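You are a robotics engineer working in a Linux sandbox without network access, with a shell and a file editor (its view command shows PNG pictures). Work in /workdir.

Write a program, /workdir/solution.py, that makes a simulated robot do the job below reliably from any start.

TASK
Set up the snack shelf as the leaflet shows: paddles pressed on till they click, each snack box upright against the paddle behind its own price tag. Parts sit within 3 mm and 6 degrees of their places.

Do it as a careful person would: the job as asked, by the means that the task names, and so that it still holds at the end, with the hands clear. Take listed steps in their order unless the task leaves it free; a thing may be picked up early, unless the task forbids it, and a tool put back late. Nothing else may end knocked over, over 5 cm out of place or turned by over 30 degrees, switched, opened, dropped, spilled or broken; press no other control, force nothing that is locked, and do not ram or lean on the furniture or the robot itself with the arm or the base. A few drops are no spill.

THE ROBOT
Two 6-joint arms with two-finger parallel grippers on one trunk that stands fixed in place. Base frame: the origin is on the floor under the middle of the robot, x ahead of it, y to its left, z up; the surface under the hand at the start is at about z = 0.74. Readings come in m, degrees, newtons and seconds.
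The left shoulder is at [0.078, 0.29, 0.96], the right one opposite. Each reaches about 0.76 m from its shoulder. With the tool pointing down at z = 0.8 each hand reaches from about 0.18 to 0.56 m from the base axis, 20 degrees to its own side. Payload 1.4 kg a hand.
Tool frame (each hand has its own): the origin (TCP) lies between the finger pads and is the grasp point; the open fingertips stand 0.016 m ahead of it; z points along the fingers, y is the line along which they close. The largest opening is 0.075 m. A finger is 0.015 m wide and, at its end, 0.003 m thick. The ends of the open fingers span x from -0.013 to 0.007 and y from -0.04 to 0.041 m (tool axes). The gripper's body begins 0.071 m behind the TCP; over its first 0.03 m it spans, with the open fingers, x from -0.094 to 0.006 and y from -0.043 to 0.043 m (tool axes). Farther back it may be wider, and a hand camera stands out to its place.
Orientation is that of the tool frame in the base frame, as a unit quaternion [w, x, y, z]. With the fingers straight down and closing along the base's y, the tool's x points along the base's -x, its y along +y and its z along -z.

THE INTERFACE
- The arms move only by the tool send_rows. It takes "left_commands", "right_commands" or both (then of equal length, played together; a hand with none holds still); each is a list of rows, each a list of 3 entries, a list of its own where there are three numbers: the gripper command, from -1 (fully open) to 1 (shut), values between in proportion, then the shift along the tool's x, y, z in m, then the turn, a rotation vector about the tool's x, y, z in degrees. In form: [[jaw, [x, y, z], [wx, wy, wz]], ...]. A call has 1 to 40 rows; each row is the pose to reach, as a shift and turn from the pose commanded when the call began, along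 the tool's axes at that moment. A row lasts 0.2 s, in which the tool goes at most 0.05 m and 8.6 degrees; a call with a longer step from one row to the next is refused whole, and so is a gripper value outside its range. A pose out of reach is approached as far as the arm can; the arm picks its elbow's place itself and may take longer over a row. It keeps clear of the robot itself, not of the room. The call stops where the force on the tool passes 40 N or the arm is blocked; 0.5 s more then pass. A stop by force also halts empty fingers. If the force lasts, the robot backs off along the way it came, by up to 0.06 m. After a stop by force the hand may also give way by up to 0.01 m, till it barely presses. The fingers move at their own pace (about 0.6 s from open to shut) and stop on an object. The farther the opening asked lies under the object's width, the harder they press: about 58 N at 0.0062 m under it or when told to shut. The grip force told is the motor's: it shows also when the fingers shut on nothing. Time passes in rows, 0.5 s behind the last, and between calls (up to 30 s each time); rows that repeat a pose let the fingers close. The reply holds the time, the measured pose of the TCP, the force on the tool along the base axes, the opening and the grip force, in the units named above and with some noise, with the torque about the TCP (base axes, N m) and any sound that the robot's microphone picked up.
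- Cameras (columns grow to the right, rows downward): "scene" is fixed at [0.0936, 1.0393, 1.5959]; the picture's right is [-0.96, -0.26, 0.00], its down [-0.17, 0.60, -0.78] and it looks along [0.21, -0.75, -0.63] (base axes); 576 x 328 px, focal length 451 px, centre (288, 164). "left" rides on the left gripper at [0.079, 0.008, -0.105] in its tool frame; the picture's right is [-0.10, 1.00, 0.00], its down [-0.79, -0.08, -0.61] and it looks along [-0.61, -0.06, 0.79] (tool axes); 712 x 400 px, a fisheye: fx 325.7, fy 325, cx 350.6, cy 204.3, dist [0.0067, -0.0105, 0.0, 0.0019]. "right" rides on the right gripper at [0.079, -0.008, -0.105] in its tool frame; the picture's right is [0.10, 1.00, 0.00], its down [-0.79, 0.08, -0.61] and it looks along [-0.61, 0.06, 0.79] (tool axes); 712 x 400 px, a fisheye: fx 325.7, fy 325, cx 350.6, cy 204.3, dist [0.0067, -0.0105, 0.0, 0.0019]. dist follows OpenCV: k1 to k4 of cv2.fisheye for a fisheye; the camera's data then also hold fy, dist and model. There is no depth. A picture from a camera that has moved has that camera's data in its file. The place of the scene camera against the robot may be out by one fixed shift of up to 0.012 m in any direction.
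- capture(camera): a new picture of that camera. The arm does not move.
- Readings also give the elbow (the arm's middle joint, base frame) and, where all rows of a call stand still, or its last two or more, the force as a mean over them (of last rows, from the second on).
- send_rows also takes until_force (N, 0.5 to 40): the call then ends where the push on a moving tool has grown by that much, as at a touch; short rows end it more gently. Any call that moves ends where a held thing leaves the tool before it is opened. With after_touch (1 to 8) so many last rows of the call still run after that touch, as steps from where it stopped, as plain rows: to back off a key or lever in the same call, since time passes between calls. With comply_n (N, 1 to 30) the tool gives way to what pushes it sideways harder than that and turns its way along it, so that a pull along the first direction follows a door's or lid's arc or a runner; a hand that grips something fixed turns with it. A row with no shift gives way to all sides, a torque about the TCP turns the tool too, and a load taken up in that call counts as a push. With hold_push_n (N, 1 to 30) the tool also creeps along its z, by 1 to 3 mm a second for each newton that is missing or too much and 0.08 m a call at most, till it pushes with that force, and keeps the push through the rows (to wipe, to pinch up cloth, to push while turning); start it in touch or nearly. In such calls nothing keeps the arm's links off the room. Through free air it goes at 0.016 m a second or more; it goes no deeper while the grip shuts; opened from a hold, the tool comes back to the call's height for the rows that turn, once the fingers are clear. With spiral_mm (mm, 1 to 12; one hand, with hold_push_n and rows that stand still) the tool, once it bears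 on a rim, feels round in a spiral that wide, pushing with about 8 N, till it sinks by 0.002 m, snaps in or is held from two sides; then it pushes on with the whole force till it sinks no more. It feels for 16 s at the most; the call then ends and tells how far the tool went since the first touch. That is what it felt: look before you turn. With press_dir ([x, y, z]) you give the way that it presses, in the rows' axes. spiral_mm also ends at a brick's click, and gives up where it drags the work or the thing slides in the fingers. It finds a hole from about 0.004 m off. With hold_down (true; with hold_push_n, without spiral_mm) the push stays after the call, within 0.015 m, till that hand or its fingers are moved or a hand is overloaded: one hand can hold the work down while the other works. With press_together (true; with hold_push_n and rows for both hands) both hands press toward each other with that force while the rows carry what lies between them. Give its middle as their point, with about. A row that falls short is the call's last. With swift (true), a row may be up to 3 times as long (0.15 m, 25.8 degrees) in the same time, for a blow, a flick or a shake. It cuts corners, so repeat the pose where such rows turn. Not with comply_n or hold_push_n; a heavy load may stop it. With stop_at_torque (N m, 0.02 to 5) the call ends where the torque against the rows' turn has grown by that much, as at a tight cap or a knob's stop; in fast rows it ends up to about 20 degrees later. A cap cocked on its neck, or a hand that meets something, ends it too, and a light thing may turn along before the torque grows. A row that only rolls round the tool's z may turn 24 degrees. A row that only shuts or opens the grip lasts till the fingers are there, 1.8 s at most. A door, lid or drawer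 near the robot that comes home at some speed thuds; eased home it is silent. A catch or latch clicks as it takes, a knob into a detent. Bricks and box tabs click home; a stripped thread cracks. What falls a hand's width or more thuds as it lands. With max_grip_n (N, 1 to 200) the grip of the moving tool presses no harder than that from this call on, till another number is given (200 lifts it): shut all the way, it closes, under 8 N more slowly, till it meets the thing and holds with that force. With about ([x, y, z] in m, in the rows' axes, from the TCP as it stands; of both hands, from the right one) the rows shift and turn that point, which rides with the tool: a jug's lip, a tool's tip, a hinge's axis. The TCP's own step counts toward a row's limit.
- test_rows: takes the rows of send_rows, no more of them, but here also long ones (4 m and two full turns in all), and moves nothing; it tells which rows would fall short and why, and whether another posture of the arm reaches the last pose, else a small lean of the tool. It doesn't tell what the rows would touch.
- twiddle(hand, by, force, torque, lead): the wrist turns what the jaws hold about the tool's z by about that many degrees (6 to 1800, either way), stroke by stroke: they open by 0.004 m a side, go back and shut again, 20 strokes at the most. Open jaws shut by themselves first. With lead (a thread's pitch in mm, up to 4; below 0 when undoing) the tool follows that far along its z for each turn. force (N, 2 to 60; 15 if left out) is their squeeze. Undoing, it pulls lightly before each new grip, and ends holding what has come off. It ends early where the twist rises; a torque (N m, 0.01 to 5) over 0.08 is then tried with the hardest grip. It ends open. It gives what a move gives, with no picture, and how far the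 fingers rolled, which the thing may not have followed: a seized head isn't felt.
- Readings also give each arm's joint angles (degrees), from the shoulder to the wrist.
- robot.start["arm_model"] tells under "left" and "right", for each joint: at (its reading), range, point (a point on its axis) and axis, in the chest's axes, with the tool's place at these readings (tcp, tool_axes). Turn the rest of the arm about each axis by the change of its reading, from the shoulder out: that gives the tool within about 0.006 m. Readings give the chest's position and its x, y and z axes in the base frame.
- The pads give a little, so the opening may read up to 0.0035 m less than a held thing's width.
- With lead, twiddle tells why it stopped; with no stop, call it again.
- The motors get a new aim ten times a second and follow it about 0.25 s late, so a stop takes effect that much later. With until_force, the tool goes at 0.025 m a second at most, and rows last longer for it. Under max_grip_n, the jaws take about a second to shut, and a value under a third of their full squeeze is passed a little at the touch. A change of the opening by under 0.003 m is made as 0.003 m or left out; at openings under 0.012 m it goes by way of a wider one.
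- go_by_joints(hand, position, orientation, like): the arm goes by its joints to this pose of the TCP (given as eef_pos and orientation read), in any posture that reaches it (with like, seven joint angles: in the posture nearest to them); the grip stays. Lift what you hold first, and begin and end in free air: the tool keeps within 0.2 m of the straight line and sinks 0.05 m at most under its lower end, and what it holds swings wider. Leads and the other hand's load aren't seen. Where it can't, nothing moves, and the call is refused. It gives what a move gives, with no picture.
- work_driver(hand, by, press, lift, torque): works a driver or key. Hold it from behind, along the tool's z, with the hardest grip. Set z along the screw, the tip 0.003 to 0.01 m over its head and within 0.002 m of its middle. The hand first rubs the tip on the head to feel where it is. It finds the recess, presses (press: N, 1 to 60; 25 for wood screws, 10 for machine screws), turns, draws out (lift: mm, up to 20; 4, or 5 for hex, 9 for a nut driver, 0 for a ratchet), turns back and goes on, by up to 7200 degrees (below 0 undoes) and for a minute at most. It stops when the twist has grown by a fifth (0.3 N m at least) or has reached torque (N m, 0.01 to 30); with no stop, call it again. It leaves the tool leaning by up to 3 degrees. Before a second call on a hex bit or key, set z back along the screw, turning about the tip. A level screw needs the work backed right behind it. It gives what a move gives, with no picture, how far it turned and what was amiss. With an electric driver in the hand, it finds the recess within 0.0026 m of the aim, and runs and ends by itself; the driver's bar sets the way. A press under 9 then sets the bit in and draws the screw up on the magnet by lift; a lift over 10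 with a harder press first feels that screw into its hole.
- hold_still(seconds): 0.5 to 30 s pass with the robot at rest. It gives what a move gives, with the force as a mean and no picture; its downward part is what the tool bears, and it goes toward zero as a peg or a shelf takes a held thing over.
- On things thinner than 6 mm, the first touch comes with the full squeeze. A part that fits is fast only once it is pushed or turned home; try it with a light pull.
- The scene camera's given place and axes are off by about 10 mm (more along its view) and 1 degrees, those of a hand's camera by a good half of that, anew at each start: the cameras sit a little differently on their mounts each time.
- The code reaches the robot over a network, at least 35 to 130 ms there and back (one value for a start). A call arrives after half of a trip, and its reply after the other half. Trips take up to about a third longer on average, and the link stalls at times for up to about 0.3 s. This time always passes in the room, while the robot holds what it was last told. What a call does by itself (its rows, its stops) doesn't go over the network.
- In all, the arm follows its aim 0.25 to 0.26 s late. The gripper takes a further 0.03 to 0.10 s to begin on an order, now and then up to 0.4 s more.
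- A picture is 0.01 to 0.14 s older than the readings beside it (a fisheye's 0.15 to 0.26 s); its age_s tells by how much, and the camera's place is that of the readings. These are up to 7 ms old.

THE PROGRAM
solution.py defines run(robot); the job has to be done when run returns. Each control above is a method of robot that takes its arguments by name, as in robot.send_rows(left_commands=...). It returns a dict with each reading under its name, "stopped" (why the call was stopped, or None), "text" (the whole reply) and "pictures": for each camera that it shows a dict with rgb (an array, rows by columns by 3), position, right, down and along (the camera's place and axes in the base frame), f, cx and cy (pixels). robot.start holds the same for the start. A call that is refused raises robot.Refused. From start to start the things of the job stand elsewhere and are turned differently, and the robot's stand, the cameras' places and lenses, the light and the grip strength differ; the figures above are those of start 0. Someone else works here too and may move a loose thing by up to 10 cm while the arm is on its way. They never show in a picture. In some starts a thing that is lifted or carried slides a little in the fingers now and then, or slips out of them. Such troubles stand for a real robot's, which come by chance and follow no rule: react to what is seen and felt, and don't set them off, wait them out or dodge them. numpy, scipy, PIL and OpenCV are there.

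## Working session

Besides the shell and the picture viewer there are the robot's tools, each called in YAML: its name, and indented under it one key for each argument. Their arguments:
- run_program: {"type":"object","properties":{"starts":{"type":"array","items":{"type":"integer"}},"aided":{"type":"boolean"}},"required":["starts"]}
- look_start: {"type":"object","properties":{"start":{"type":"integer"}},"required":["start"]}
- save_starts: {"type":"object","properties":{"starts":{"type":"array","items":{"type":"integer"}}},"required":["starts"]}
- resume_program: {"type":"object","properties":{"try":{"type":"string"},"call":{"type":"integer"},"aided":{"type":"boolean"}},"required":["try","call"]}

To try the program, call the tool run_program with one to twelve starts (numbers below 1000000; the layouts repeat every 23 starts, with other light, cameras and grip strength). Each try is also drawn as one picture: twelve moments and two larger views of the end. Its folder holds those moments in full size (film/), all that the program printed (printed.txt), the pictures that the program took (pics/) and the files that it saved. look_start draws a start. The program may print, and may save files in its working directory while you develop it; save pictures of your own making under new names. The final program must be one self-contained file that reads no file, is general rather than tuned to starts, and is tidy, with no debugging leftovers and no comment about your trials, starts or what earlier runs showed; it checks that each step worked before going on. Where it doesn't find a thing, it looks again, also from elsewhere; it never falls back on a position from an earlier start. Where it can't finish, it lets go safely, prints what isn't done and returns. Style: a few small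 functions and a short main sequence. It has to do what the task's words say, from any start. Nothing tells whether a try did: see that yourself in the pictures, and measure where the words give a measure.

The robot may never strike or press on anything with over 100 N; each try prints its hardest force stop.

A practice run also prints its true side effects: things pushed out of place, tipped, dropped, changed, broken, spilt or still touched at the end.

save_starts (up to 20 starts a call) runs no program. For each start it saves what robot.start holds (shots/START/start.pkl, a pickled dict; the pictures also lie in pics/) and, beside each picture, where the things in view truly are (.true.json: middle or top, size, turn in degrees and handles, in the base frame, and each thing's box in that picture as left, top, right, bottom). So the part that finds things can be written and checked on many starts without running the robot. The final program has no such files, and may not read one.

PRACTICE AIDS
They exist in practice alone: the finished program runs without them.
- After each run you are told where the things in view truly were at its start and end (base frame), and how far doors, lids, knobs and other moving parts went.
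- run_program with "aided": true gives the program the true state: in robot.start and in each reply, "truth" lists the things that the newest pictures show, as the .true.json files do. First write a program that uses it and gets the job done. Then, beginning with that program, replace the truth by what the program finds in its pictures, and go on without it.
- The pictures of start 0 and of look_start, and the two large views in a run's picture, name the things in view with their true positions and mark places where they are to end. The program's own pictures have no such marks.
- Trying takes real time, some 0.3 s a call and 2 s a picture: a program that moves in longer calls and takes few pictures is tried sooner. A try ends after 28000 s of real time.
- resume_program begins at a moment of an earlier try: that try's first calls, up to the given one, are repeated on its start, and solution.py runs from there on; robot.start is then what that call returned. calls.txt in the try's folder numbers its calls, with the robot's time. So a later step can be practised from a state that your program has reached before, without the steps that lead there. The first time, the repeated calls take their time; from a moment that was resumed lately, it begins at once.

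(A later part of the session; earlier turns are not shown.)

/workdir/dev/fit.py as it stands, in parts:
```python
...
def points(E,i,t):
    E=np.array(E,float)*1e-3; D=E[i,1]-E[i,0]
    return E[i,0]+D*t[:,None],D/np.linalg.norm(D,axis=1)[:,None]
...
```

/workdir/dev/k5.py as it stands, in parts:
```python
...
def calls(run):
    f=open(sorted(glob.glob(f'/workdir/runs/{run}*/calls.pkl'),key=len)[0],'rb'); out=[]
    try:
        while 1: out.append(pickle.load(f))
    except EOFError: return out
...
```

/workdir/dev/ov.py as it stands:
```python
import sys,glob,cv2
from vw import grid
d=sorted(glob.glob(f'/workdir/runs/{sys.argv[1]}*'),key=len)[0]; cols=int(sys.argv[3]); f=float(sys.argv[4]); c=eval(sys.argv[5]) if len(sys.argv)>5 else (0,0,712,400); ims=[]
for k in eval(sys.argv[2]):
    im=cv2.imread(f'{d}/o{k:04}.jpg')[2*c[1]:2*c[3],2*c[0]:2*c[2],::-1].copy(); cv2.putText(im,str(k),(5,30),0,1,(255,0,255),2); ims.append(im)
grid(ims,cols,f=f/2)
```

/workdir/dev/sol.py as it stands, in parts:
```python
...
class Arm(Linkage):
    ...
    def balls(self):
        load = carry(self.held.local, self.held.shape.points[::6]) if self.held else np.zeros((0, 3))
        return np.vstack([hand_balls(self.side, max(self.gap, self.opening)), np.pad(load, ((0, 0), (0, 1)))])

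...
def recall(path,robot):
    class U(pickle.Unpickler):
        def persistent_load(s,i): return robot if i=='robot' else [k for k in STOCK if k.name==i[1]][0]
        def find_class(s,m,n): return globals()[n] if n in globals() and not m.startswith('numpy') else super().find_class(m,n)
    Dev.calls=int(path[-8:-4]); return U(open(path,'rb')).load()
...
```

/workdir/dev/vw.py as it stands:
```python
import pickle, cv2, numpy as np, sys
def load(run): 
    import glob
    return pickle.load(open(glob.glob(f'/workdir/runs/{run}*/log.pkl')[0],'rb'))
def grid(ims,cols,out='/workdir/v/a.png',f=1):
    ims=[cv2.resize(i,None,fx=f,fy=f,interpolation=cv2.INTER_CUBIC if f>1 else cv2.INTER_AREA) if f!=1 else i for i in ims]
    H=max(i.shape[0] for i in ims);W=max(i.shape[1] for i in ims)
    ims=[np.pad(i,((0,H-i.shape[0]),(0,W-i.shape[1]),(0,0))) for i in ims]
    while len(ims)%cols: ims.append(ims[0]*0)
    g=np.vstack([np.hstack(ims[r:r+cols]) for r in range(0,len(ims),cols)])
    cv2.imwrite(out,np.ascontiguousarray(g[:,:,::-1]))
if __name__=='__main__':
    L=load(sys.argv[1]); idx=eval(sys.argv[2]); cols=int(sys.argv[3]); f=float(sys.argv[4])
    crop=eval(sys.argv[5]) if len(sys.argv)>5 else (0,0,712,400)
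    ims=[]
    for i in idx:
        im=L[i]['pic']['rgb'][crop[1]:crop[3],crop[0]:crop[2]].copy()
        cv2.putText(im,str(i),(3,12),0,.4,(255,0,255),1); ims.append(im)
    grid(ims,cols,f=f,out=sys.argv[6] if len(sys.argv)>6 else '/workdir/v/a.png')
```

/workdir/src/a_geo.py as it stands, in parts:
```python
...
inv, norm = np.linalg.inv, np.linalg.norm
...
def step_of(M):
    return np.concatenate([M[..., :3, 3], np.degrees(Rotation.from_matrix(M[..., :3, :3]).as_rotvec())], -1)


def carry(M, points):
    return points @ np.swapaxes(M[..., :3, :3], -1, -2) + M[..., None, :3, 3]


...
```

View /workdir/v/a.png

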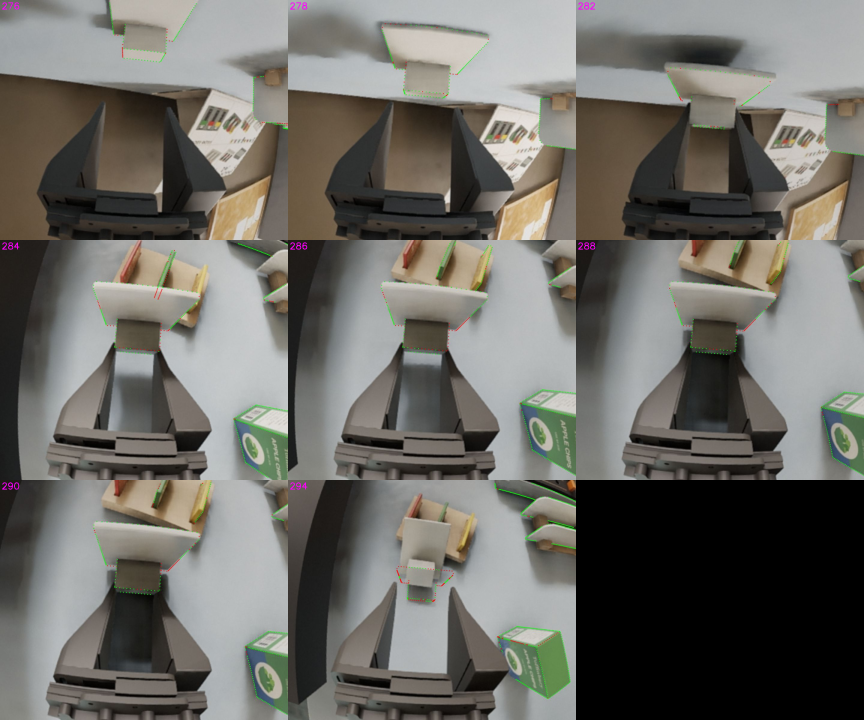

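```bash
cd /workdir; grep -E "^\[(1[5-9][0-9]|20[0-9])\]" runs/036_start52/log.txt | grep -v -E "fit (shelf|divider|yellow|red|green)" | sed 's/  */ /g' | cut -c1-230 | head -110
```

```text
[150] fit track 0.93 n112 s1.2
[150] fit paddle 0.85 n108 s0.9
[150] fit track 0.74 n88 s1.1
[150] fit track 0.84 n69 s2.6
[150] fit paddle 0.94 n87 s0.7
[150] true shelf [ 7 -10 0 -1 -1]
[150] true track [ 7 -10 -1 -1 -1]
[150] true paddle [ 9 -11 0 -1 -1] slip 3.0
[151] moved [ 0.3 4.8 -8.1 5. 0.9 1.6] [ 1. 1. 1. -1. 1. 1.] 56.87 [-1.5, -2.0, 2.3]
[151] above [-0.4 0.6 -0.6 -0.1 -0.1 -0.2]
[152] moved [ 2.2 -2. -5. -4.3 11.6 4. ] [ 1. 1. 1. -1. 1. 1.] 58.68 [2.0, 1.4, 4.2]
[152] sunk 0 [ 1.1 0.3 1.5 0.2 -0.6 -0.6] -0.31
[153] fit track 0.96 n166 s1.4
[153] fit track 0.81 n139 s0.7
[153] fit paddle 0.91 n112 s0.9
[153] fit track 0.91 n90 s2.1
[153] fit paddle 0.98 n87 s1.0
[153] true shelf [ 7 -9 0 -1 -1]
[153] true track [ 8 -10 -1 -2 -1]
[153] true paddle [ 8 -11 0 -1 0] slip 3.2
[153] seen [ 0.6 0.6 1.8 0.5 -0.4 -0.6] [0.7 0.9 2.1]
[155] text heard: snap
[158] moved [ 0.7 -0.1 10.1 -12.6 -0.1 -0.3] [ 0. -1. -1. 1. 0. 0.] 53.07 [1.1, -1.0, -4.0]
[159] fit paddle 0.81 n107 s2.4
[159] fit track 0.93 n90 s0.7
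[159] fit track 0.75 n64 s1.2
[159] fit paddle 0.95 n100 s2.0
[159] true paddle [ 7 -11 0 -2 -1]
[159] released [0.4 0.2 0.3 0.2 0.1 0. ]
[159] CHECKPOINT
[159] PLAN paddle 3.8 right 54 to [584. -85. 25.4]
[160] moved [-11.6 -9.2 1.8 -4.2 1. -2. ] [-1. -1. 1. -1. -1. -1.] 35.26 [9.2, -3.4, 1.0]
[161] fit paddle 0.98 n54 s1.2
[161] true paddle [ -1 -11 -1 -1 0]
[162] moved [-1.2 -6. 5.1 -3.9 -1.8 -0. ] [ 1. 1. 1. -1. 1. 1.] 40.39 [-4.0, 0.6, 3.0]
[163] fit paddle 0.90 n82 s0.8
[163] true paddle [ -1 -11 -1 -1 0]
[163] hover miss [-2.3 -0.4 -2.2 0.1 -0.3 -0.2]
[164] moved [ -0.3 -10.9 10.3 -13.3 -0.2 1.1] [ 1. 1. 1. -1. 1. 1.] 44.18 [0.4, -0.6, 3.9]
[165] grip [ 7.4 2.8 3.2 -0.7 0.9 0.7] 53.1 49.7
[166] moved [ 0.9 5.6 3.8 -6.1 3.5 0.9] [ 1. -1. -1. 1. 1. 1.] 43.67 [0.7, -1.1, -5.0]
[167] fit paddle 0.95 n73 s1.0
[167] true paddle [ -2 -11 1 0 0] slip 8.8
[167] CHECKPOINT
[167] PLAN paddle 2.0 right False to [584. -85. 25.4]
[168] moved [ 8.2 -2.6 3.1 -0.2 3.8 0.3] [ 1. 1. 1. -1. 1. 1.] 95.46 [-0.7, 0.6, 3.3]
[169] fit paddle 0.91 n102 s0.8
[169] fit paddle 0.95 n98 s1.2
[169] fit track 0.88 n80 s1.2
[169] fit track 0.94 n69 s0.8
[169] WIDE shelf 0.72 0.88 17.56 0.73 [ 1.2 -1.9 -0.1 -0.1 0.2 0.8]
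[169] fit track 0.60 n43 s1.5
[169] fit paddle 0.82 n71 s1.0
[169] true shelf [ 9 -9 0 -2 -1]
[169] true track [ 6 -9 0 -2 -1]
[169] true paddle [ 5 -11 0 -1 0] slip 0.4
[170] moved [-0.7 1.3 -2.5 1. -1.8 -2.1] [ 1. 1. 1. -1. 1. 1.] 95.17 [0.7, -1.4, 3.8]
[170] above [-0. 0.8 0. -0. -0.1 0.2]
[171] moved [-3.7 -3.5 5.9 -5.7 -4.3 -2.3] [ 1. 1. 1. -1. 1. 1.] 97.54 [1.6, -0.9, 2.8]
[172] fit track 0.97 n157 s2.7
[172] fit paddle 0.91 n98 s1.4
[172] fit paddle 0.72 n112 s0.9
[172] fit track 0.95 n77 s1.0
[172] fit track 0.88 n99 s1.0
[172] WIDE paddle 0.84 1.0 13.0 0.92 [-0.2 -2.4 -0. -4.4 0.1 -0. ]
[172] fit paddle 1.00 n72 s0.9
[172] true shelf [ 8 -10 0 -1 -1]
[172] true track [ 6 -9 -1 -2 -1]
[172] true paddle [ 6 -10 1 -1 -3] slip 4.7
[173] moved [-0.2 0.3 0.5 0.4 1.5 2.8] [ 1. 1. 1. -1. 1. 1.] 102.46 [0.7, -0.5, 4.1]
[173] above [ 0.9 -0.3 -0.6 -0.1 0.1 -0.4]
[174] moved [-0.2 -4.5 -3.2 -5.9 -2.7 4.8] [ 1. 1. 1. -1. -1. 1.] 102.82 [0.1, -0.1, 4.9]
[174] sunk 0 [-1.4 -1.4 1.2 -0.4 0.5 0.1] -0.45
[175] fit track 0.94 n163 s1.2
[175] fit paddle 0.88 n100 s0.7
[175] fit paddle 0.89 n111 s1.2
[175] fit track 1.00 n33 s1.3
[175] WIDE track 0.71 0.9 23.74 1.1 [ 0.1 -0.1 -0.4 0.1 -0.1 0.7]
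[175] fit track 0.90 n122 s1.1
[175] fit paddle 0.86 n72 s0.8
[175] true shelf [ 8 -10 0 -1 -1]
[175] true track [ 6 -10 0 -1 -1]
[175] true paddle [ 5 -12 0 -1 2] slip 4.9
[175] seen [-0.4 -0.8 2.5 -0.5 0.8 -0.5] [0.5 1.1 2.9]
[179] text stopped in row 12 (right hand): the arm was blocked; the commanded pose is now the measured one
[182] text stopped in row 11 (right hand): the arm was blocked; the commanded pose is now the measured one
[185] moved [-0.1 5.4 -5.8 1.7 -0.1 0.1] [ 0. -1. -1. 1. 0. 0.] 102.74 [-0.4, 0.2, -5.4]
[186] moved [ 0.8 1.2 -0.6 -2.2 -0.2 -0.1] [ 1. 1. -1. 1. 0. -1.] 100.82 [-7.2, -4.1, 1.1]
[187] fit paddle 0.89 n99 s1.2
[187] fit paddle 0.80 n112 s2.0
[187] fit track 0.81 n84 s1.6
[187] fit track 0.91 n55 s0.6
[187] WIDE shelf 0.81 0.94 13.94 0.94 [ 1.3 -2.3 0.2 0.2 0.1 0.9]
[187] fit track 0.64 n34 s1.0
[187] WIDE paddle 0.67 0.94 20.0 0.8 [ 0.2 1.4 -0.2 0.7 -0.1 -0. ]
[187] fit paddle 0.93 n71 s0.8
[187] true shelf [ 9 -9 0 -2 -1]
[187] true track [ 6 -10 0 -3 -1]
[187] true paddle [ 4 -12 0 -1 4] slip 4.6
[188] moved [ 4. 2.1 -1.4 -0.4 -1.2 1.5] [-1. 1. 1. -1. -1. -1.] 101.65 [-0.2, 0.6, 3.5]
[188] above [-4.4 -0.7 -1.1 -0.1 0.2 0.4]
[189] moved [ 0. 1.2 -1.1 1.8 0.4 -1.8] [ 1. 1. 1. -1. 1. 1.] 102.42 [1.4, -2.0, 3.6]
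[190] fit track 0.97 n153 s2.2
[190] fit paddle 0.94 n98 s1.0
[190] fit paddle 0.86 n112 s1.0
[190] fit track 0.88 n75 s1.1
[190] fit track 0.87 n97 s1.3
[190] fit paddle 0.91 n70 s0.5
[190] true shelf [ 8 -11 0 -1 -1]
[190] true track [ 6 -11 0 -2 -1]
```

```bash
cd /workdir; grep -E "^\[(19[0-9]|[23][0-9][0-9])\]" runs/036_start52/log.txt | grep -E "seen|PLAN|snap|grip|released|true paddle" | sed 's/  */ /g' | cut -c1-130 | awk 'NR<30 || NR>62' | head -70; cat > /tmp/t.py <<'E'
from k5 import *
import numpy as np
np.set_printoptions(precision=1,suppress=True,linewidth=200)
C=calls('036_start52')
for k in list(range(174,186))+list(range(383,392)):
    c=C[k] if isinstance(C,dict) else C[k-1]
    r=c[2] if len(c)==4 else c[1]
    print(k,c[1] if len(c)==4 else c[0],np.array(r['right_eef_pos'])*1000,r['right_wrist_force'],np.array(r['right_joint angles']),r.get('heard'),r['right_finger_gap'])
E
cat dev/k5.py | head -20; dev/py /tmp/t.py; dev/py ov.py 036_start52 "[167,175,187,195,263,376,384,390]" 3 0.6 "(120,0,600,400)"
```

```text
[190] true paddle [ 4 -12 1 -1 3] slip 4.7
[194] true paddle [ 4 -13 1 -1 3] slip 4.7
[194] seen [ 0.7 -1.3 2.8 -0.7 -0.4 0.6] [0.9 1.6 3.1]
[204] true paddle [ 4 -13 1 -1 4] slip 4.8
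[207] true paddle [ 4 -13 1 -1 5] slip 4.8
[209] true paddle [ 4 -12 0 -2 4] slip 4.8
[209] seen [ 0.8 -0.2 3.1 -0. 0.2 -0.8] [1. 0.5 3.2]
[221] true paddle [ 3 -13 0 -1 6] slip 4.9
[223] true paddle [ 3 -13 1 -1 5] slip 4.8
[227] true paddle [ 3 -12 0 -1 4] slip 4.7
[227] seen [ 0.2 -0.5 3.1 -0.3 -0.3 0.2] [0.3 0.6 3.3]
[237] PLAN paddle 9.5 right False to [574.8 -87.8 25.2]
[239] true paddle [ 3 -12 0 -1 6] slip 4.7
[241] true paddle [ 3 -11 0 -1 5] slip 4.6
[244] true paddle [ 3 -12 0 -1 4] slip 4.5
[244] seen [-0.7 -0.6 2.9 -0.3 0.5 0.3] [0.8 0.7 3.2]
[256] true paddle [ 3 -12 0 -1 5] slip 4.5
[258] true paddle [ 3 -12 1 -1 5] slip 4.5
[262] true paddle [ 3 -11 0 -1 4] slip 4.5
[262] seen [ 0.2 -0.5 2.9 -0.3 -0.4 0.4] [0.3 0.7 3.2]
[272] true paddle [ 3 -11 1 -1 6] slip 4.6
[274] true paddle [ 3 -11 1 -1 6] slip 4.5
[276] true paddle [ 3 -11 0 -1 4] slip 4.5
[276] seen [ 0.4 -1. 3. -0.2 0. -0.3] [0.5 1.2 3.1]
[288] true paddle [ 3 -12 1 -1 6] slip 4.6
[290] true paddle [ 3 -11 1 -1 5] slip 4.5
[294] true paddle [ 3 -11 0 -1 4] slip 4.5
[294] seen [ 0.1 -0.2 3. -0.2 -0.6 0.2] [0.2 0.4 3.3]
[302] PLAN paddle 17.0 right False to [571.2 -90.9 25.4]
[397] text heard: snap
from off import *
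import sys
def calls(run):
    f=open(sorted(glob.glob(f'/workdir/runs/{run}*/calls.pkl'),key=len)[0],'rb'); out=[]
    try:
        while 1: out.append(pickle.load(f))
    except EOFError: return out
import glob
if __name__=='__main__':
    class R: start=None; Refused=Exception
    job,=recall('/workdir/runs/021_start1/c0207.pkl',R()); arm=job.arms[1]; M=forward(-1,arm.aim)
    np.set_printoptions(precision=2,linewidth=200)
    for n,name,r,k in calls('023'):
        if name!='send_rows': continue
        rows=k['right_commands']; A=[backward(-1,M@pose_of(np.r_[np.array(x[1])*1000,x[2]])) for x in rows]; M=forward(-1,A[-1]); q0=arm.q; arm.read(r)
        print(n,len(rows),'dq',arm.q-q0,'lead',A[-1]-arm.q)
    print(arm.q, arm.slack)
174 send_rows [574.  -93.  818.3] [0.1, -0.1, 4.9] [ 25.9  41.9   0.  102.5 -18.  107.9  17.4] None 0.0531Traceback (most recent call last):
  File "/tmp/t.py", line 8, in <module>
    print(k,c[1] if len(c)==4 else c[0],np.array(r['right_eef_pos'])*1000,r['right_wrist_force'],np.array(r['right_joint angles']),r.get('heard'),r['right_finger_gap'])
                                                 ~^^^^^^^^^^^^^^^^^
KeyError: 'right_eef_pos'
[ WARN:0@0.027] global loadsave.cpp:275 findDecoder imread_('/workdir/runs/036_start52/o0195.jpg'): can't open/read file: check file path/integrity
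Traceback (most recent call last):
  File "/workdir/dev/ov.py", line 5, in <module>
    im=cv2.imread(f'{d}/o{k:04}.jpg')[2*c[1]:2*c[3],2*c[0]:2*c[2],::-1].copy(); cv2.putText(im,str(k),(5,30),0,1,(255,0,255),2); ims.append(im)
       ~~~~~~~~~~~~~~~~~~~~~~~~~~~~~~^^^^^^^^^^^^^^^^^^^^^^^^^^^^^^^^^^
TypeError: 'NoneType' object is not subscriptable
```

```bash
cd /workdir; cat > /tmp/t.py <<'E'
from k5 import *
import numpy as np
np.set_printoptions(precision=1,suppress=True,linewidth=200)
C=calls('036_start52')
for k in list(range(174,187))+list(range(390,399)):
    n,name,r,a=C[k-1]
    if 'right_eef_pos' in r: print(k,name,np.array(r['right_eef_pos'])*1000,r['right_wrist_force'],np.array(r['right_joint angles']),r.get('heard'),r['right_finger_gap'])
E
dev/py /tmp/t.py; grep -E "^\[(36[0-9]|3[7-9][0-9])\]" runs/036_start52/log.txt | grep -E "seen|PLAN|snap|grip|released|true paddle|sunk|text" | sed 's/  */ /g' | cut -c1-130;  ls runs/036_start52/o03[6-9]*; dev/py ov.py 036_start52 "[163,167,175,187,194,262,376,384,392]" 3 0.6 "(120,0,600,400)"
```

```text
174 send_rows [574.  -93.  818.3] [0.1, -0.1, 4.9] [ 25.9  41.9   0.  102.5 -18.  107.9  17.4] None 0.0531
176 send_rows [575.  -95.7 818. ] [-0.2, -0.1, 1.6] [ 25.7  41.8   0.  103.  -18.8 107.9  17.4] None 0.0531
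177 send_rows [575.5 -96.  817.7] [-0.6, 0.1, 3.4] [ 25.6  42.    0.  102.9 -18.9 108.1  17.3] None 0.0531
178 send_rows [575.3 -95.6 817.7] [-2.6, -0.6, 3.7] [ 25.7  42.    0.  102.9 -18.9 108.2  17.3] None 0.0531
179 send_rows [570.5 -96.8 813.4] [3.1, 2.2, 2.9] [ 25.7  41.8   0.  103.9 -19.  107.9  17.3] None 0.0531
180 go_by_joints [574.4 -95.6 818.1] [-3.5, -1.8, 3.3] [ 25.7  41.7   0.  103.6 -19.7 108.1  17.3] None 0.0531
181 go_by_joints [574.5 -95.6 818.8] [-2.2, -1.2, 0.4] [ 25.7  41.7   0.  103.6 -19.8 108.1  17.4] None 0.0531
182 send_rows [566.5 -98.3 814.7] [0.2, 0.0, 0.7] [ 25.7  41.    0.  105.  -19.1 107.8  18. ] None 0.0531
183 go_by_joints [570.2 -97.  818.1] [-5.7, -2.9, 4.1] [ 25.7  41.    0.  104.7 -19.7 108.   17.7] None 0.0531
184 go_by_joints [570.6 -97.7 819. ] [-0.1, 0.3, 0.0] [ 25.6  40.9   0.  104.7 -19.8 107.9  17.8] None 0.0531
185 send_rows [572.4 -97.3 861.5] [-0.4, 0.2, -5.4] [ 25.6  35.5   0.  102.1 -11.8 107.9  17.8] None 0.0531
186 send_rows [574.9 -92.1 861.3] [-7.2, -4.1, 1.1] [ 26.1  36.4   0.  100.7 -11.3 108.   16.3] None 0.0531
390 send_rows [565.5 -99.5 836.1] [-3.6, -2.3, 2.1] [22.1 61.1  0.  45.  54.9 97.9 25. ] None 0.0531
391 send_rows [566.9 -99.4 839.3] [0.3, -1.5, 3.3] [22.  61.1  0.  44.3 55.3 97.7 24.7] None 0.0531
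392 send_rows [ 572.  -103.1  828.9] [12.3, 4.9, 5.4] [21.5 61.5  0.  46.  52.5 98.  24.9] None 0.0531
393 send_rows [ 567.2 -103.8  828.1] [-2.7, 0.1, 2.7] [21.6 63.3  0.  42.4 56.4 97.7 24.8] None 0.0531
394 send_rows [ 567.2 -100.6  815.9] [9.3, 2.7, 0.2] [21.8 62.9  0.  46.1 52.4 97.3 24.2] None 0.0531
396 send_rows [ 567.7 -102.5  814.6] [-6.8, -2.7, 1.7] [21.7 63.1  0.  46.  52.5 97.5 24.3] None 0.0531
397 send_rows [ 566.8 -102.5  812.5] [-4.4, -0.9, 1.0] [21.7 63.   0.  46.5 52.1 97.5 24.4] snap 0.0531
398 send_rows [ 567.  -102.3  812.9] [-1.4, -0.2, -0.6] [21.7 63.   0.  46.5 52.1 97.5 24.4] None 0.0531
[363] text stopped in row 11 (right hand): the arm was blocked; the commanded pose is now the measured one
[366] PLAN paddle 24.0 right False to [280. 0. 0.]
[368] true paddle [ 7 -7 -2 -1 5] slip 4.5
[370] true paddle [ 7 -8 -1 -1 5] slip 4.3
[371] sunk 0 [ 2.5 1.9 2.8 0.5 -0.3 -0.5] 3.02
[372] true paddle [ 7 -8 -1 -2 4] slip 4.3
[372] seen [ 2.2 2.1 2.7 0.9 -0.3 -0.5] [2.3 2.3 3. ]
[376] true paddle [ 8 -5 -1 -1 0]
[376] released [ 2.4 3. 0.2 -0. 0.2 -0.5]
[376] PLAN paddle 0.6 right 54 to [570.4 -92.6 25.3]
[378] true paddle [ 8 -5 -1 -2 0]
[380] true paddle [ 8 -5 -1 -2 0]
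[382] grip [ 3.4 0.9 0.3 -0.8 0.2 -0. ] 53.1 50.1
[384] true paddle [ 7 -4 -1 -1 -1] slip 3.1
[384] PLAN paddle 0.4 right False to [570.6 -92.7 25.2]
[386] true paddle [ 6 -9 0 -1 0] slip 3.9
[388] true paddle [ 6 -10 -1 0 1] slip 4.5
[392] sunk 0 [-0.4 4.6 16.8 1.4 0.3 -0.4] 15.21
[394] sunk 1 [-0. -0.5 2.7 -0.2 -0. 0.4] 0.78
[395] true paddle [ 6 -10 0 -1 2] slip 5.1
[395] seen [ 0.2 -0.2 2.2 0.4 -0.1 0.4] [0.3 0.4 2.3]
[397] text heard: snap
runs/036_start52/o0368.jpg
runs/036_start52/o0370.jpg
runs/036_start52/o0372.jpg
runs/036_start52/o0376.jpg
runs/036_start52/o0378.jpg
runs/036_start52/o0380.jpg
runs/036_start52/o0384.jpg
runs/036_start52/o0386.jpg
runs/036_start52/o0388.jpg
runs/036_start52/o0395.jpg[ WARN:0@0.050] global loadsave.cpp:275 findDecoder imread_('/workdir/runs/036_start52/o0392.jpg'): can't open/read file: check file path/integrity
Traceback (most recent call last):
  File "/workdir/dev/ov.py", line 5, in <module>
    im=cv2.imread(f'{d}/o{k:04}.jpg')[2*c[1]:2*c[3],2*c[0]:2*c[2],::-1].copy(); cv2.putText(im,str(k),(5,30),0,1,(255,0,255),2); ims.append(im)
       ~~~~~~~~~~~~~~~~~~~~~~~~~~~~~~^^^^^^^^^^^^^^^^^^^^^^^^^^^^^^^^^^
TypeError: 'NoneType' object is not subscriptable
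```

```bash
cd /workdir; cat src/e_find.py; sed -n 60,160p src/b_shape.py
```

```text
# ---------------------------------------------------------------- finding things

CELL = 4
XS, YS = np.arange(140, 880, CELL), np.arange(-720, 780, CELL)
CELLS = grid(XS, YS, [0])


class Chart:
    """What some pictures show over the table's cells, apart from the things that are known already."""

    def __init__(self, pictures, known=()):
        self.views = []
        for picture in pictures:
            view = inv(picture.camera())
            hulls = [corners for thing in known for corners in carry(view @ thing.pose(), thing.shape.corners)]
            self.views.append((picture, view, picture.free & picture.outside(hulls)))

    def sights(self, points):
        """For each picture, the pixels of the points and how well it shows them."""
        for picture, view, open_ in self.views:
            local = carry(view, points)
            where = picture.at(picture.project(local))
            yield picture, where, open_[where] * ramp(norm(local, axis=-1), 620, 280)

    def evidence(self, height, colour):
        """For each cell, how far the pictures speak for that colour at that height, from -1 to 1."""
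        total, weights = 0, .5
        for picture, where, weight in self.sights(CELLS + [0, 0, height]):
            fits = picture.colours()
            total, weights = total + weight * (fits[(*where, colour)] / 255 - fits[(*where, BARE)] / 255), weights + weight
        return (total / weights).reshape(len(XS), len(YS)).astype(np.float32)

    def ridges(self, height):
        """For each cell, the level edge that the pictures agree on at that height: its strength, and its direction doubled."""
        total, weights = 0, .5
        for (picture, where, weight), (_, view, _) in zip(self.sights(CELLS + [0, 0, height]), self.views):
            pixels = picture.project(carry(view, CELLS + [0, 0, height])).reshape(len(XS), len(YS), 2) @ [1, 1j]
            field = picture.edges(3)[where].astype(np.float32) @ [1, 1j]
            x, y = [(slope.ravel() * np.sqrt(field).conj()).real for slope in np.gradient(pixels)]
            total, weights = total - weight * abs(field) * (x + 1j * y) ** 2 / (x * x + y * y + 1e-9), weights + weight
        return (total / weights).reshape(len(XS), len(YS))

    def table(self):
        """The cells within the outline of the bare table."""
        bare = self.evidence(0, GLARE) - 2 * self.evidence(0, NONE) > .45
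        bare = cv2.morphologyEx(bare.astype(np.uint8), cv2.MORPH_OPEN, np.ones((5, 5)))
        patches = sorted(cv2.findContours(bare, cv2.RETR_EXTERNAL, cv2.CHAIN_APPROX_SIMPLE)[0], key=cv2.contourArea)
        large = [patch for patch in patches if cv2.contourArea(patch) > .2 * cv2.contourArea(patches[-1])]
        return cv2.dilate(cv2.fillConvexPoly(0 * bare, cv2.convexHull(np.vstack(large)), 1), np.ones((7, 7))) if large else 1

    def best_pictures(self, thing):
        points = carry(thing.pose(), thing.shape.points[::5])
        shown = [(weight.mean(), picture) for picture, _, weight in self.sights(points)]
        return [picture for weight, picture in sorted(shown, key=lambda pair: -pair[0]) if weight > .08]

    def candidates(self, kind, rest, levels, count):
        """The likeliest poses by its colours and its top edges, each with its merit."""
        reach = int(norm(carry(rest, kind.shape.corners)[..., :2], axis=-1).max() + 14) // CELL
        patch, yaws = grid(*[np.arange(-reach, reach + 1) * CELL] * 2, [0]), np.arange(0, 360 / len(kind.turns), 10)
        merit = np.zeros((len(yaws), len(XS), len(YS)), np.float32)
        for height, colour in levels.items():
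            evidence = self.evidence(height, colour)
            evidence -= cv2.morphologyEx(evidence.clip(0), cv2.MORPH_OPEN, np.ones([reach * 8 // 5] * 2))  # patches too large
            for k, yaw in enumerate(yaws):
                depth = depth_in(carry(inv(turn(2, yaw) @ rest), patch + [0, 0, height]), kind.shape.boxes).max(1)
                inside, around = ramp(depth, -3, 0), (depth < -6) & (depth > -14)
                kernel = (inside / inside.sum() - .5 * around / around.sum()).reshape(2 * reach + 1, -1)
                merit[k] += cv2.filter2D(evidence, -1, kernel, borderType=cv2.BORDER_CONSTANT) / len(levels)
        points, along = carry(rest, kind.shape.points), kind.shape.along @ rest[:3, :3].T
        top = (points[:, 2] > points[:, 2].max() - .5) & (abs(along[:, 2]) < .1)
        ridges = self.ridges(points[:, 2].max())
        for k, yaw in enumerate(yaws):
            kernel, spin = np.zeros((2 * reach + 1,) * 2, complex), np.exp(1j * np.radians(yaw))
            cells = np.rint(carry(turn(2, yaw), points[top])[:, :2] / CELL).astype(int) + reach
            np.add.at(kernel, tuple(cells.T), (spin * (along[top] @ [1, 1j, 0])) ** 2 / top.sum())
            merit[k] += .4 * sum(cv2.filter2D(part(ridges), -1, part(kernel), borderType=cv2.BORDER_CONSTANT) for part in (np.real, np.imag))
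        merit *= np.maximum(self.table(), .4 * (kind is LEAFLET))
        untried, apart = merit.copy(), max(5, reach // 4)
        for _ in range(count):
            k, i, j = np.unravel_index(untried.argmax(), merit.shape)
            if merit[k, i, j] > .15:
                yield flat(XS[i], YS[j], yaws[k]) @ rest, merit[k, i, j]
            untried[np.arange(k - 3, k + 4) % len(yaws), max(i - apart, 0):i + apart + 1, max(j - apart, 0):j + apart + 1] = 0
            untried[:, max(i - 20, 0):i + 21, max(j - 20, 0):j + 21] *= .9


def confirm(world, thing, chart, tries, benefit=0.):
    """Fits the thing to its best pictures; tells how much of its outline they bear out."""
    matched, amount = 11 * benefit, 11
    for picture in chart.best_pictures(thing)[:4]:
        picture.arm.drift(30)
        fit = world.measure(picture, thing, .75 if thing.kind is SHELF else .55, tries)
        matched, amount = matched + fit.support * fit.amount, amount + fit.amount - .6 * fit.dazzled
    return matched / amount


def try_pose(world, thing, pose, chart, tries):
    spread = 12 if thing.kind is SHELF else 6
    thing.known = True
    thing.put(None, pose, ON_TABLE * [spread, spread, 0, 0, 0, 7] + .1)
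    return confirm(world, thing, chart, tries)


def belong(*kinds):
    """Whether one of the two is a holder that the other stands in."""
    return {*kinds} in [{RACK, DIVIDER}] + [{BLOCK, tag} for tag in TAGS]


def overlaps(world, thing):
    points = carry(thing.pose(), thing.shape.points)
    others = [other for other in world.things if other is not thing and other.bearer is not thing and not belong(thing.kind, other.kind)]
    depths = [depth_in(carry(inv(other.pose()), points), other.shape.boxes).max(1) for other in others]
    return any((depth > 1.5).mean() > .08 or (depth > -2.5).mean() > .35 for depth in depths)


def find(world, things, pictures, effort):
    """Looks for things of one kind in the pictures and enters those that it finds in the world."""
    kind, state, trials = things[0].kind, world.state(), []
    chart = Chart(pictures, [thing for thing in world.things if not belong(kind, thing.kind)])
    guesses = [(thing.local, .5) for thing in things if thing.bearer is None and thing.local[0, 3]]
    for rest, levels in kind.rests:
        guesses += chart.candidates(kind, rest, levels, 3 * effort * (1 + len(things)))
    for pose, merit in guesses:
        support = try_pose(world, things[0], pose, chart, 1)
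        trials.append((support + .4 * merit, support, pose))
        log('   ',kind.name,things[0].pose()[:3,3],round(yaw_of(things[0].pose())),round(merit,2),round(support,2))
        world.restore(state)
    missing = list(things)
    for merit, support, pose in sorted(trials, key=lambda trial: -trial[0]):
        if missing and support > .55 and merit > .75:
            state = world.state()
            if try_pose(world, missing[0], pose, chart, 3) > (.72 if kind is SHELF else .62) and not overlaps(world, missing[0]):
                missing[0].note=(round(merit,2),round(support,2))  # DEV
                missing.pop(0)
            else:
                world.restore(state)
    return not missing
        one, two, painted = (sight * first).sum(-1), (sight * second).sum(-1), crease < 0
        corner = np.where(painted[:, None], first, first + second)
        out = unit(np.cross(self.along[pick], sight))
        out *= np.sign((out * corner).sum(-1, keepdims=True))
        rim = (one * two < 0) & ~painted
        weight = np.where(painted, two > .25, np.where(rim, 1, (one > 0) * crease))
        points = points + self.rounding[pick, None] * np.where(rim[..., None], out - corner, -.3 * corner)
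        return points, out, weight, self.colour[pick] * (rim | painted)


def depth_in(points, boxes):
    """How deep each point lies in each box; negative outside."""
    return np.minimum(points[..., None, :] - boxes[..., 0], boxes[..., 1] - points[..., None, :]).min(-1)


LANES, GUIDES = (-90, 0, 90), (-45, 45)


def shelf_shape():
    boxes = [(-136.85, 136.85, *rest) for rest in [(-94, 93.8, 2.4, 12.5), (-94, -79.8, 2.4, 30), (89.6, 93.8, 2.4, 70)]]
    boxes += [(-136.85, -133.8, -79.8, 89.6, 2.4, 39.9), (133.8, 136.85, -79.8, 89.6, 2.4, 39.9)]
    edges = [edge for box in boxes for edge in block(box, NONE)]
    for x, rest in itertools.product(GUIDES, [(82.7, 89.6, 12.5, 49), (-79.8, -72.4, 12.5, 33.4)]):
        boxes.append((x - 5.22, x + 5.22, *rest))
        edges += [edge for edge in block(boxes[-1], DARK, rounding=0) if edge[0][0] == edge[1][0]]
    for x in LANES:
        edges += mark(rect(x - 25.64, x + 25.64, -89.53, -84.53), 30, DARK)  # the tag's slot
        edges += mark(rect(x - 12.1, x + 12.1, 11.9, 26.9), -94, LIGHT, 1, -1)  # the lane's label
        for y in -57, 35:  # the pins
            edges += prism(arc(x, y, 4.2, range(0, 360, 45)), 12.5, 15, NONE, rounding=0)
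    return Shape(boxes, edges)


def track_shape():
    body, tongue = (-21, 21, -80, 80, 0, 13.5), (-10.3, 10.3, 59.5, 69, 12.5, 30)
    edges = block(body, DARK, rounding=.6) + block(tongue, ORANGE, rounding=1)
    for y in -62.2, 30.4:  # the holes
        edges += mark(arc(0, y, 4.9, range(0, 360, 36)), 13.5, DARK)
    for x in 10.75, -13.27:  # the stripes
        edges += mark(rect(x, x + 2.52, -78, 50.6), 13.5, LIGHT)
    return Shape([body, tongue], edges)


def paddle_shape():
    plate, socket = (-27, 27, -13, -8.7, 0, 75), (-16.5, 16.5, -9.7, 13, 0, 24)
    return Shape([plate, socket], block(plate, WHITE, rounding=1) + block(socket, WHITE, crease=.5, rounding=1))


def divider_shape():
    outline = [(-84, 0), (84, 0)] + arc(70, 48, 14, (0, 30, 60, 90)) + arc(-70, 48, 14, (90, 120, 150, 180))
    return Shape([(-1.5, 1.5, -84, 84, 0, 54), (-1.5, 1.5, -76, 76, 0, 62)], prism(outline, -1.5, 1.5, WHITE, 0))


def leaflet_shape(half=212, depth=162, height=281):
    lean = move(z=2) @ turn(0, np.degrees(np.arctan2(height, depth)))
    edges = [(*carry(lean, np.array([a, b])), lean[:3, :3] @ out, lean[:3, :3] @ face, look)
             for a, b, out, face, look in mark(rect(-half, half, 0, np.hypot(depth, height)), 0, WHITE)]
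    return Shape([(-half, half, depth * t, depth + 10, 0, height * t) for t in np.linspace(.04, 1, 9)], edges, 6)


def plain_shape(colour, *boxes, **more):
    return Shape(boxes, [edge for box in boxes for edge in block(box, colour, **more)])


def grips(axis, width, points, spare, cost=0):
    """Ways to close on this width along an axis of a thing, from all sides: (tool pose, width, opening, cost)."""
    across = [turn(2, 90), np.eye(4), turn(0, 90)][axis]
    return [(move(*point) @ across @ turn(2, flip) @ turn(1, tilt) @ move(-2, 0, -8), width, min(75, width + spare), cost)
            for point in points for flip in (0, 180) for tilt in np.arange(0, 360, 7.5)]


class Kind:
    """A kind of thing: its shape, the ways it rests with the colour at some heights, and the ways to grip it."""

    def __init__(self, name, shape, rests, ways=(), force=0, turns=(0,)):
        self.name, self.shape, self.rests, self.force, self.turns = name, shape, rests, force, turn(2, turns)
        if ways:
            self.grips, self.widths, self.openings, self.costs = map(np.array, zip(*ways))


UPRIGHT, FACE_DOWN = np.eye(4), move(0, 37.5, 13) @ turn(0, 90)
COLOURS = {'yellow': YELLOW, 'red': RED, 'green': GREEN}
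SHELF = Kind('shelf', shelf_shape(), [(UPRIGHT, {8: GREY}), (UPRIGHT, {8: NONE})])
LEAFLET = Kind('leaflet', leaflet_shape(), [(UPRIGHT, {8: WHITE})])
RACK = Kind('rack', plain_shape(WOOD, (-35, 35, -60, 60, 0, 4), (-35, 35, -60, -42, 0, 20), (-35, 35, 42, 60, 0, 20), rounding=1),
            [(UPRIGHT, {3: WOOD, 18: WOOD})], turns=(0, 180))
BLOCK = Kind('tag block', plain_shape(WOOD, (-34, 34, -48, 48, 0, 14), rounding=1), [(UPRIGHT, {12: WOOD})], turns=(0, 180))
HOLDERS = RACK, BLOCK
TRACK = Kind('track', track_shape(), [(UPRIGHT, {10: BLACK, 24: ORANGE})],
             [way for y in (-60, -35, -12, 12, 35, 60) for way in grips(0, 42, [(0, y, 11)], 18, (y / 50) ** 2)]
             + grips(1, 9, [(0, 64, 27.5)], 14, 4), 200)
PADDLE = Kind('paddle', paddle_shape(), [(UPRIGHT, {12: WHITE, 40: WHITE, 66: WHITE}), (FACE_DOWN, {3: WHITE, 20: WHITE})],
              grips(0, 54, [(0, -11, 40), (0, -11, 58)], 18) + grips(0, 54, [(0, -11, 66)], 9, 1.5) + grips(1, 4, [(0, -11, 58)], 20)
              + grips(0, 33, [(0, 3, 12)], 16, .5) + grips(2, 24, [(0, 4, 12)], 20, 1), 200)
DIVIDER = Kind('divider', divider_shape(), [(move(z=4), {38: WHITE, 58: WHITE})],
               [way for y in (-60, -30, 0, 30, 60) for way in grips(0, 3, [(0, y, 46)], 20, (y / 45) ** 2)]
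               + grips(0, 3, [(0, y, 49) for y in (-42, -25, 25, 42)], 10, 3), 200, (0, 180))
TAGS = [Kind(name + ' tag', plain_shape(colour, (-25, 25, -2, 2, 0, 34)), [(move(z=4), {22: colour, 33: colour})],
             grips(0, 50, [(0, 0, 29)], 18) + grips(1, 4, [(0, 0, 29)], 16, 3), 20, (0, 180)) for name, colour in COLOURS.items()]
BOXES = [Kind(name + ' box', plain_shape(colour, (-33, 33, -18, 18, 0, 95), crease=.5, rounding=.7), [(UPRIGHT, {60: colour, 90: colour})],
              grips(0, 66, [(0, 0, 74)], 9) + grips(1, 36, [(0, 0, 87)], 16, 1), 10, (0, 180)) for name, colour in COLOURS.items()]
```

```bash
cd /workdir; for d in runs/0[23]*; do [ -f $d/log.txt ] && awk -v d=$d '/PLAN/{p=$3} /held thing left/{print d,$1,p}' $d/log.txt; done; ls runs | grep -c -E "^03"; for d in runs/03*; do [ -f $d/log.txt ] && awk -v d=$d '/PLAN/{p=$3} /WIDE/{ if (0) print }  /true/ && /slip/ {s=$NF; if (s>9 && last<=9) printf "%s %s %s %s; ", d,$1,p,s; last=s}' $d/log.txt; done | sed 's/runs\///g'
```

```text
runs/030_start0 [72] track
runs/032_start34 [216] track
runs/034_start57 [163] track
runs/036_start46 [92] track
44
030_start0 [242] track 9.1; 030_start0 [622] yellow 9.2; 030_start13 [637] divider 9.4; 030_start6 [340] red 9.1; 031_start13 [524] yellow 9.4; 031_start13 [564] yellow 9.2; 031_start9 [445] green 12.3; 032_start32 [451] green 19.0; 032_start32 [522] green 19.5; 033_start27 [428] yellow 10.7; 033_start31 [410] green 14.0; 033_start33 [226] paddle 9.8; 034_start55 [337] divider 14.0; 034_start57 [676] yellow 20.5; 035_start32 [605] yellow 9.9; 035_start34 [181] paddle 11.5; 035_start34 [224] paddle 24.9; 035_start41 [408] paddle 9.8; 035_start41 [756] divider 9.2; 035_start41 [847] divider 9.3; 035_start58 [451] yellow 9.1; 036_start46 [282] paddle 9.4; 
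```

```bash
cd /workdir; grep -E "^\[(28[3-9]|29[0-3])\]" runs/036_start46/log.txt | grep -E "moved|above|text" | sed 's/  */ /g' | cut -c1-150; cat > /tmp/t.py <<'E'
from k5 import *
import numpy as np
np.set_printoptions(precision=1,suppress=True,linewidth=200)
C=calls('036_start46')
for k in list(range(283,294)):
    n,name,r,a=C[k-1]
    if 'right_eef_pos' in r: print(k,name,np.array(r['right_eef_pos'])*1000,r['right_wrist_force'],np.array(r['right_joint angles']),r.get('heard'),r['right_finger_gap'])
    if r.get('truth'): print('   ',[(np.array(t['centre'])*1000,t['tilt']) for t in r['truth'] if 'paddle' in t['name'] and t['centre'][0]<.3])
class R: start=None; Refused=Exception
job,=recall('/workdir/runs/036_start46/c0284.pkl',R()); arm=job.arms[1]
print(step_of(arm.held.local), step_of(inv(arm.held.local)))
tool=inv(arm.held.local); b=arm.balls(); p=carry(tool,b[:,:3]); print((p[:,2]-b[:,3])[:-len(arm.held.shape.points[::6])].min(), tool)
E
dev/py /tmp/t.py; sed -n 60,131p src/a_geo.py
```

```text
[283] moved [-4. 3. 8.3 -3.2 6. 1.4] [-1. 1. 1. -1. 1. 1.] 130.39 [-0.4, 0.4, 3.0]
[285] moved [-0.6 1.1 -2.9 -2.3 0.9 0.1] [-1. 1. -1. 1. 1. -1.] 128.11 [-1.1, 4.8, 3.3]
[287] moved [-1.4 2.1 -2.8 -0.2 -0.6 -1.9] [ 1. 1. -1. -1. 1. 1.] 127.72 [-3.7, 1.3, 3.5]
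[289] moved [ 0.3 -13.1 -0.2 24. -6.4 2.9] [ 1. 1. -1. -1. 1. 1.] 127.27 [-5.3, 1.6, 11.7]
[293] moved [ 1.6 -3.6 1.3 -3.3 -2.2 2.2] [ 0. -1. -1. 1. 0. 0.] 126.61 [0.1, 1.5, -5.6]
283 send_rows [ 244.2 -332.3  784.5] [-0.4, 0.4, 3.0] [-42.8  35.4   0.  131.2  42.3  62.5  39.4] None 0.0307
    [(array([ 256., -300.,  814.]), 2)]
    [(array([ 256., -300.,  814.]), 2)]
285 send_rows [ 250.1 -350.4  778. ] [-1.1, 4.8, 3.3] [-44.6  37.5   0.  127.8  42.9  63.8  37.6] None 0.0307
    [(array([ 262., -317.,  807.]), 0)]
    [(array([ 261., -317.,  807.]), 0)]
287 send_rows [ 250.  -348.5  753.7] [-3.7, 1.3, 3.5] [-44.2  42.6   0.  127.4  38.2  63.7  37.9] None 0.0307
    [(array([ 261., -316.,  782.]), 0)]
    [(array([ 261., -316.,  782.]), 0)]
289 send_rows [ 250.4 -348.6  753.4] [-5.3, 1.6, 11.7] [-44.1  42.8   0.  127.2  38.3  63.8  38.1] None 0.0307
    [(array([ 262., -316.,  783.]), 1)]
    [(array([ 262., -316.,  783.]), 1)]
291 send_rows [ 250.3 -349.4  754.4] [1.2, -0.9, 0.1] [-44.3  42.7   0.  127.1  38.6  63.8  38. ] None 0.0307
    [(array([ 262., -316.,  783.]), 1)]
292 send_rows [ 250.1 -349.3  754.6] [1.1, -1.4, 0.1] [-44.4  42.6   0.  127.1  38.7  63.8  38. ] None 0.0429
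    [(array([ 260., -276.,  774.]), 50)]
293 send_rows [ 251.1 -349.1  842.4] [0.1, 1.5, -5.6] [-44.3  24.9   0.  126.7  56.4  63.6  38.2] None 0.0429
    [(array([ 260., -276.,  774.]), 50)]
[   4.4    0.4   28.5 -103.1  103.1  -39.4] [   0.3   22.3   18.3  103.1 -103.1   39.4]
2.3535183687969923 [[-0.  -1.   0.   0.3]
 [-0.7 -0.  -0.7 22.3]
 [ 0.7 -0.  -0.7 18.3]
 [ 0.   0.   0.   1. ]]

def unit(v):
    return v / (norm(v, axis=-1, keepdims=True) + 1e-12)


def ramp(value, low, high):
    return np.clip((value - low) / (high - low), 0, 1)


def grid(*axes):
    return np.array(list(itertools.product(*axes)), float)


# ---------------------------------------------------------------- kinematics

LOW, HIGH = np.array([-143, -83, 7, -83, 7, -113]), np.array([168, 113, 170, 83, 173, 113])
DOWN = turn(1, 180)


def links(side, q):
    """The frames of shoulder, elbow, wrist and tool at joint angles q."""
    q = np.moveaxis(q, -1, 0)
    shoulder = move(60, 300 * side, 220) @ turn(2, -side * q[0]) @ move(20) @ turn(1, q[1])
    elbow = shoulder @ move(z=264) @ turn(1, q[2] - 90)
    wrist = elbow @ move(245, 0, 60) @ turn(1, q[3] - 90)
    tool = wrist @ move(z=-74) @ turn(0, side * (q[4] - 90)) @ turn(2, side * q[5]) @ move(-44, 0, -166.3) @ DOWN
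    return shoulder, elbow, wrist, tool


def forward(side, q):
    return links(side, q)[3]


def backward(side, M):
    """Joint angles for the tool pose M; out of reach the arm comes out stretched."""
    x, z = M[..., :3, 0], M[..., :3, 2]
    centre = M[..., :3, 3] - 166.3 * z - 44 * x - [60, 300 * side, 220]
    out = unit(centre * [1, 1, 0])
    across = np.cross([0, 0, 1], out)
    dip = np.arctan2((z * out).sum(-1), z[..., 2]) % (2 * np.pi)
    axis = out * np.cos(dip)[..., None] - np.sin(dip)[..., None] * [0, 0, 1]
    swing = np.arcsin(np.clip((z * across).sum(-1), -1, 1))
    roll = np.arctan2((x * np.cross(z, axis)).sum(-1), (x * axis).sum(-1))
    r, h = (centre * out).sum(-1) - 20 - 74 * np.sin(dip), centre[..., 2] - 74 * np.cos(dip)
    upper, fore = 264, np.hypot(245, 60)
    bend = np.arccos(np.clip((r * r + h * h - upper ** 2 - fore ** 2) / (2 * upper * fore), -1, 1))
    shoulder = np.arctan2(r, h) - np.arctan2(fore * np.sin(bend), upper + fore * np.cos(bend))
    elbow = bend + np.arctan2(60, 245)
    heading = np.arctan2(out[..., 1], out[..., 0])
    return np.degrees(np.stack([-side * heading, shoulder, elbow, dip - shoulder - elbow,
                                np.pi / 2 + side * swing, -side * roll], -1))


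def room(q):
    """Degrees left to the nearest joint limit or to the stretched arm."""
    return np.minimum(np.minimum(q - LOW, HIGH - q).min(-1), np.minimum((q[..., 2] - 26) / 2, 80 - q[..., 3]))


def tool_at(point, yaw=0, pitch=0):
    """The tool at point, leaning by pitch from straight down toward the heading yaw."""
    return move(*point) @ turn(2, yaw) @ turn(1, -pitch) @ DOWN


def hand_balls(side, opening):
    """Balls (centre, radius) that stand for the fingers, the gripper, the wrist and the camera, in the tool frame."""
    edges = np.array([[(7, 0, 13), (7, 0, -57)], [(7, 3, 13), (7, 8, -14)], [(7, 9, -17), (7, 24, -57)], [(-4, 0, 13), (-47, 0, -33)],
                      [(-4, 3, 13), (-47, 12, -33)], [(2, 0, 13), (-30, 0, -57)], [(-47, 5, -33), (-88, 8, -57)]])
    along = np.array([0, .08, .18, .3, .45, .62, .8, 1])[:, None, None]
    finger = np.pad((edges[:, 0] + along * (edges[:, 1] - edges[:, 0])).reshape(-1, 3) + [0, opening / 2, 0], ((0, 0), (0, 1)))
    body = grid((-82, -63, -44, -25, -6), (-31, -10, 10, 31), [-70], [13])
    others = [(-44, 0, -105, 36), (-44, 0, -166, 70), (85, 8 * side, -114, 18), (55, 4 * side, -110, 10), (25, 0, -105, 12)]
    return np.vstack([finger, finger * [1, -1, 1, 1], body, others])
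```

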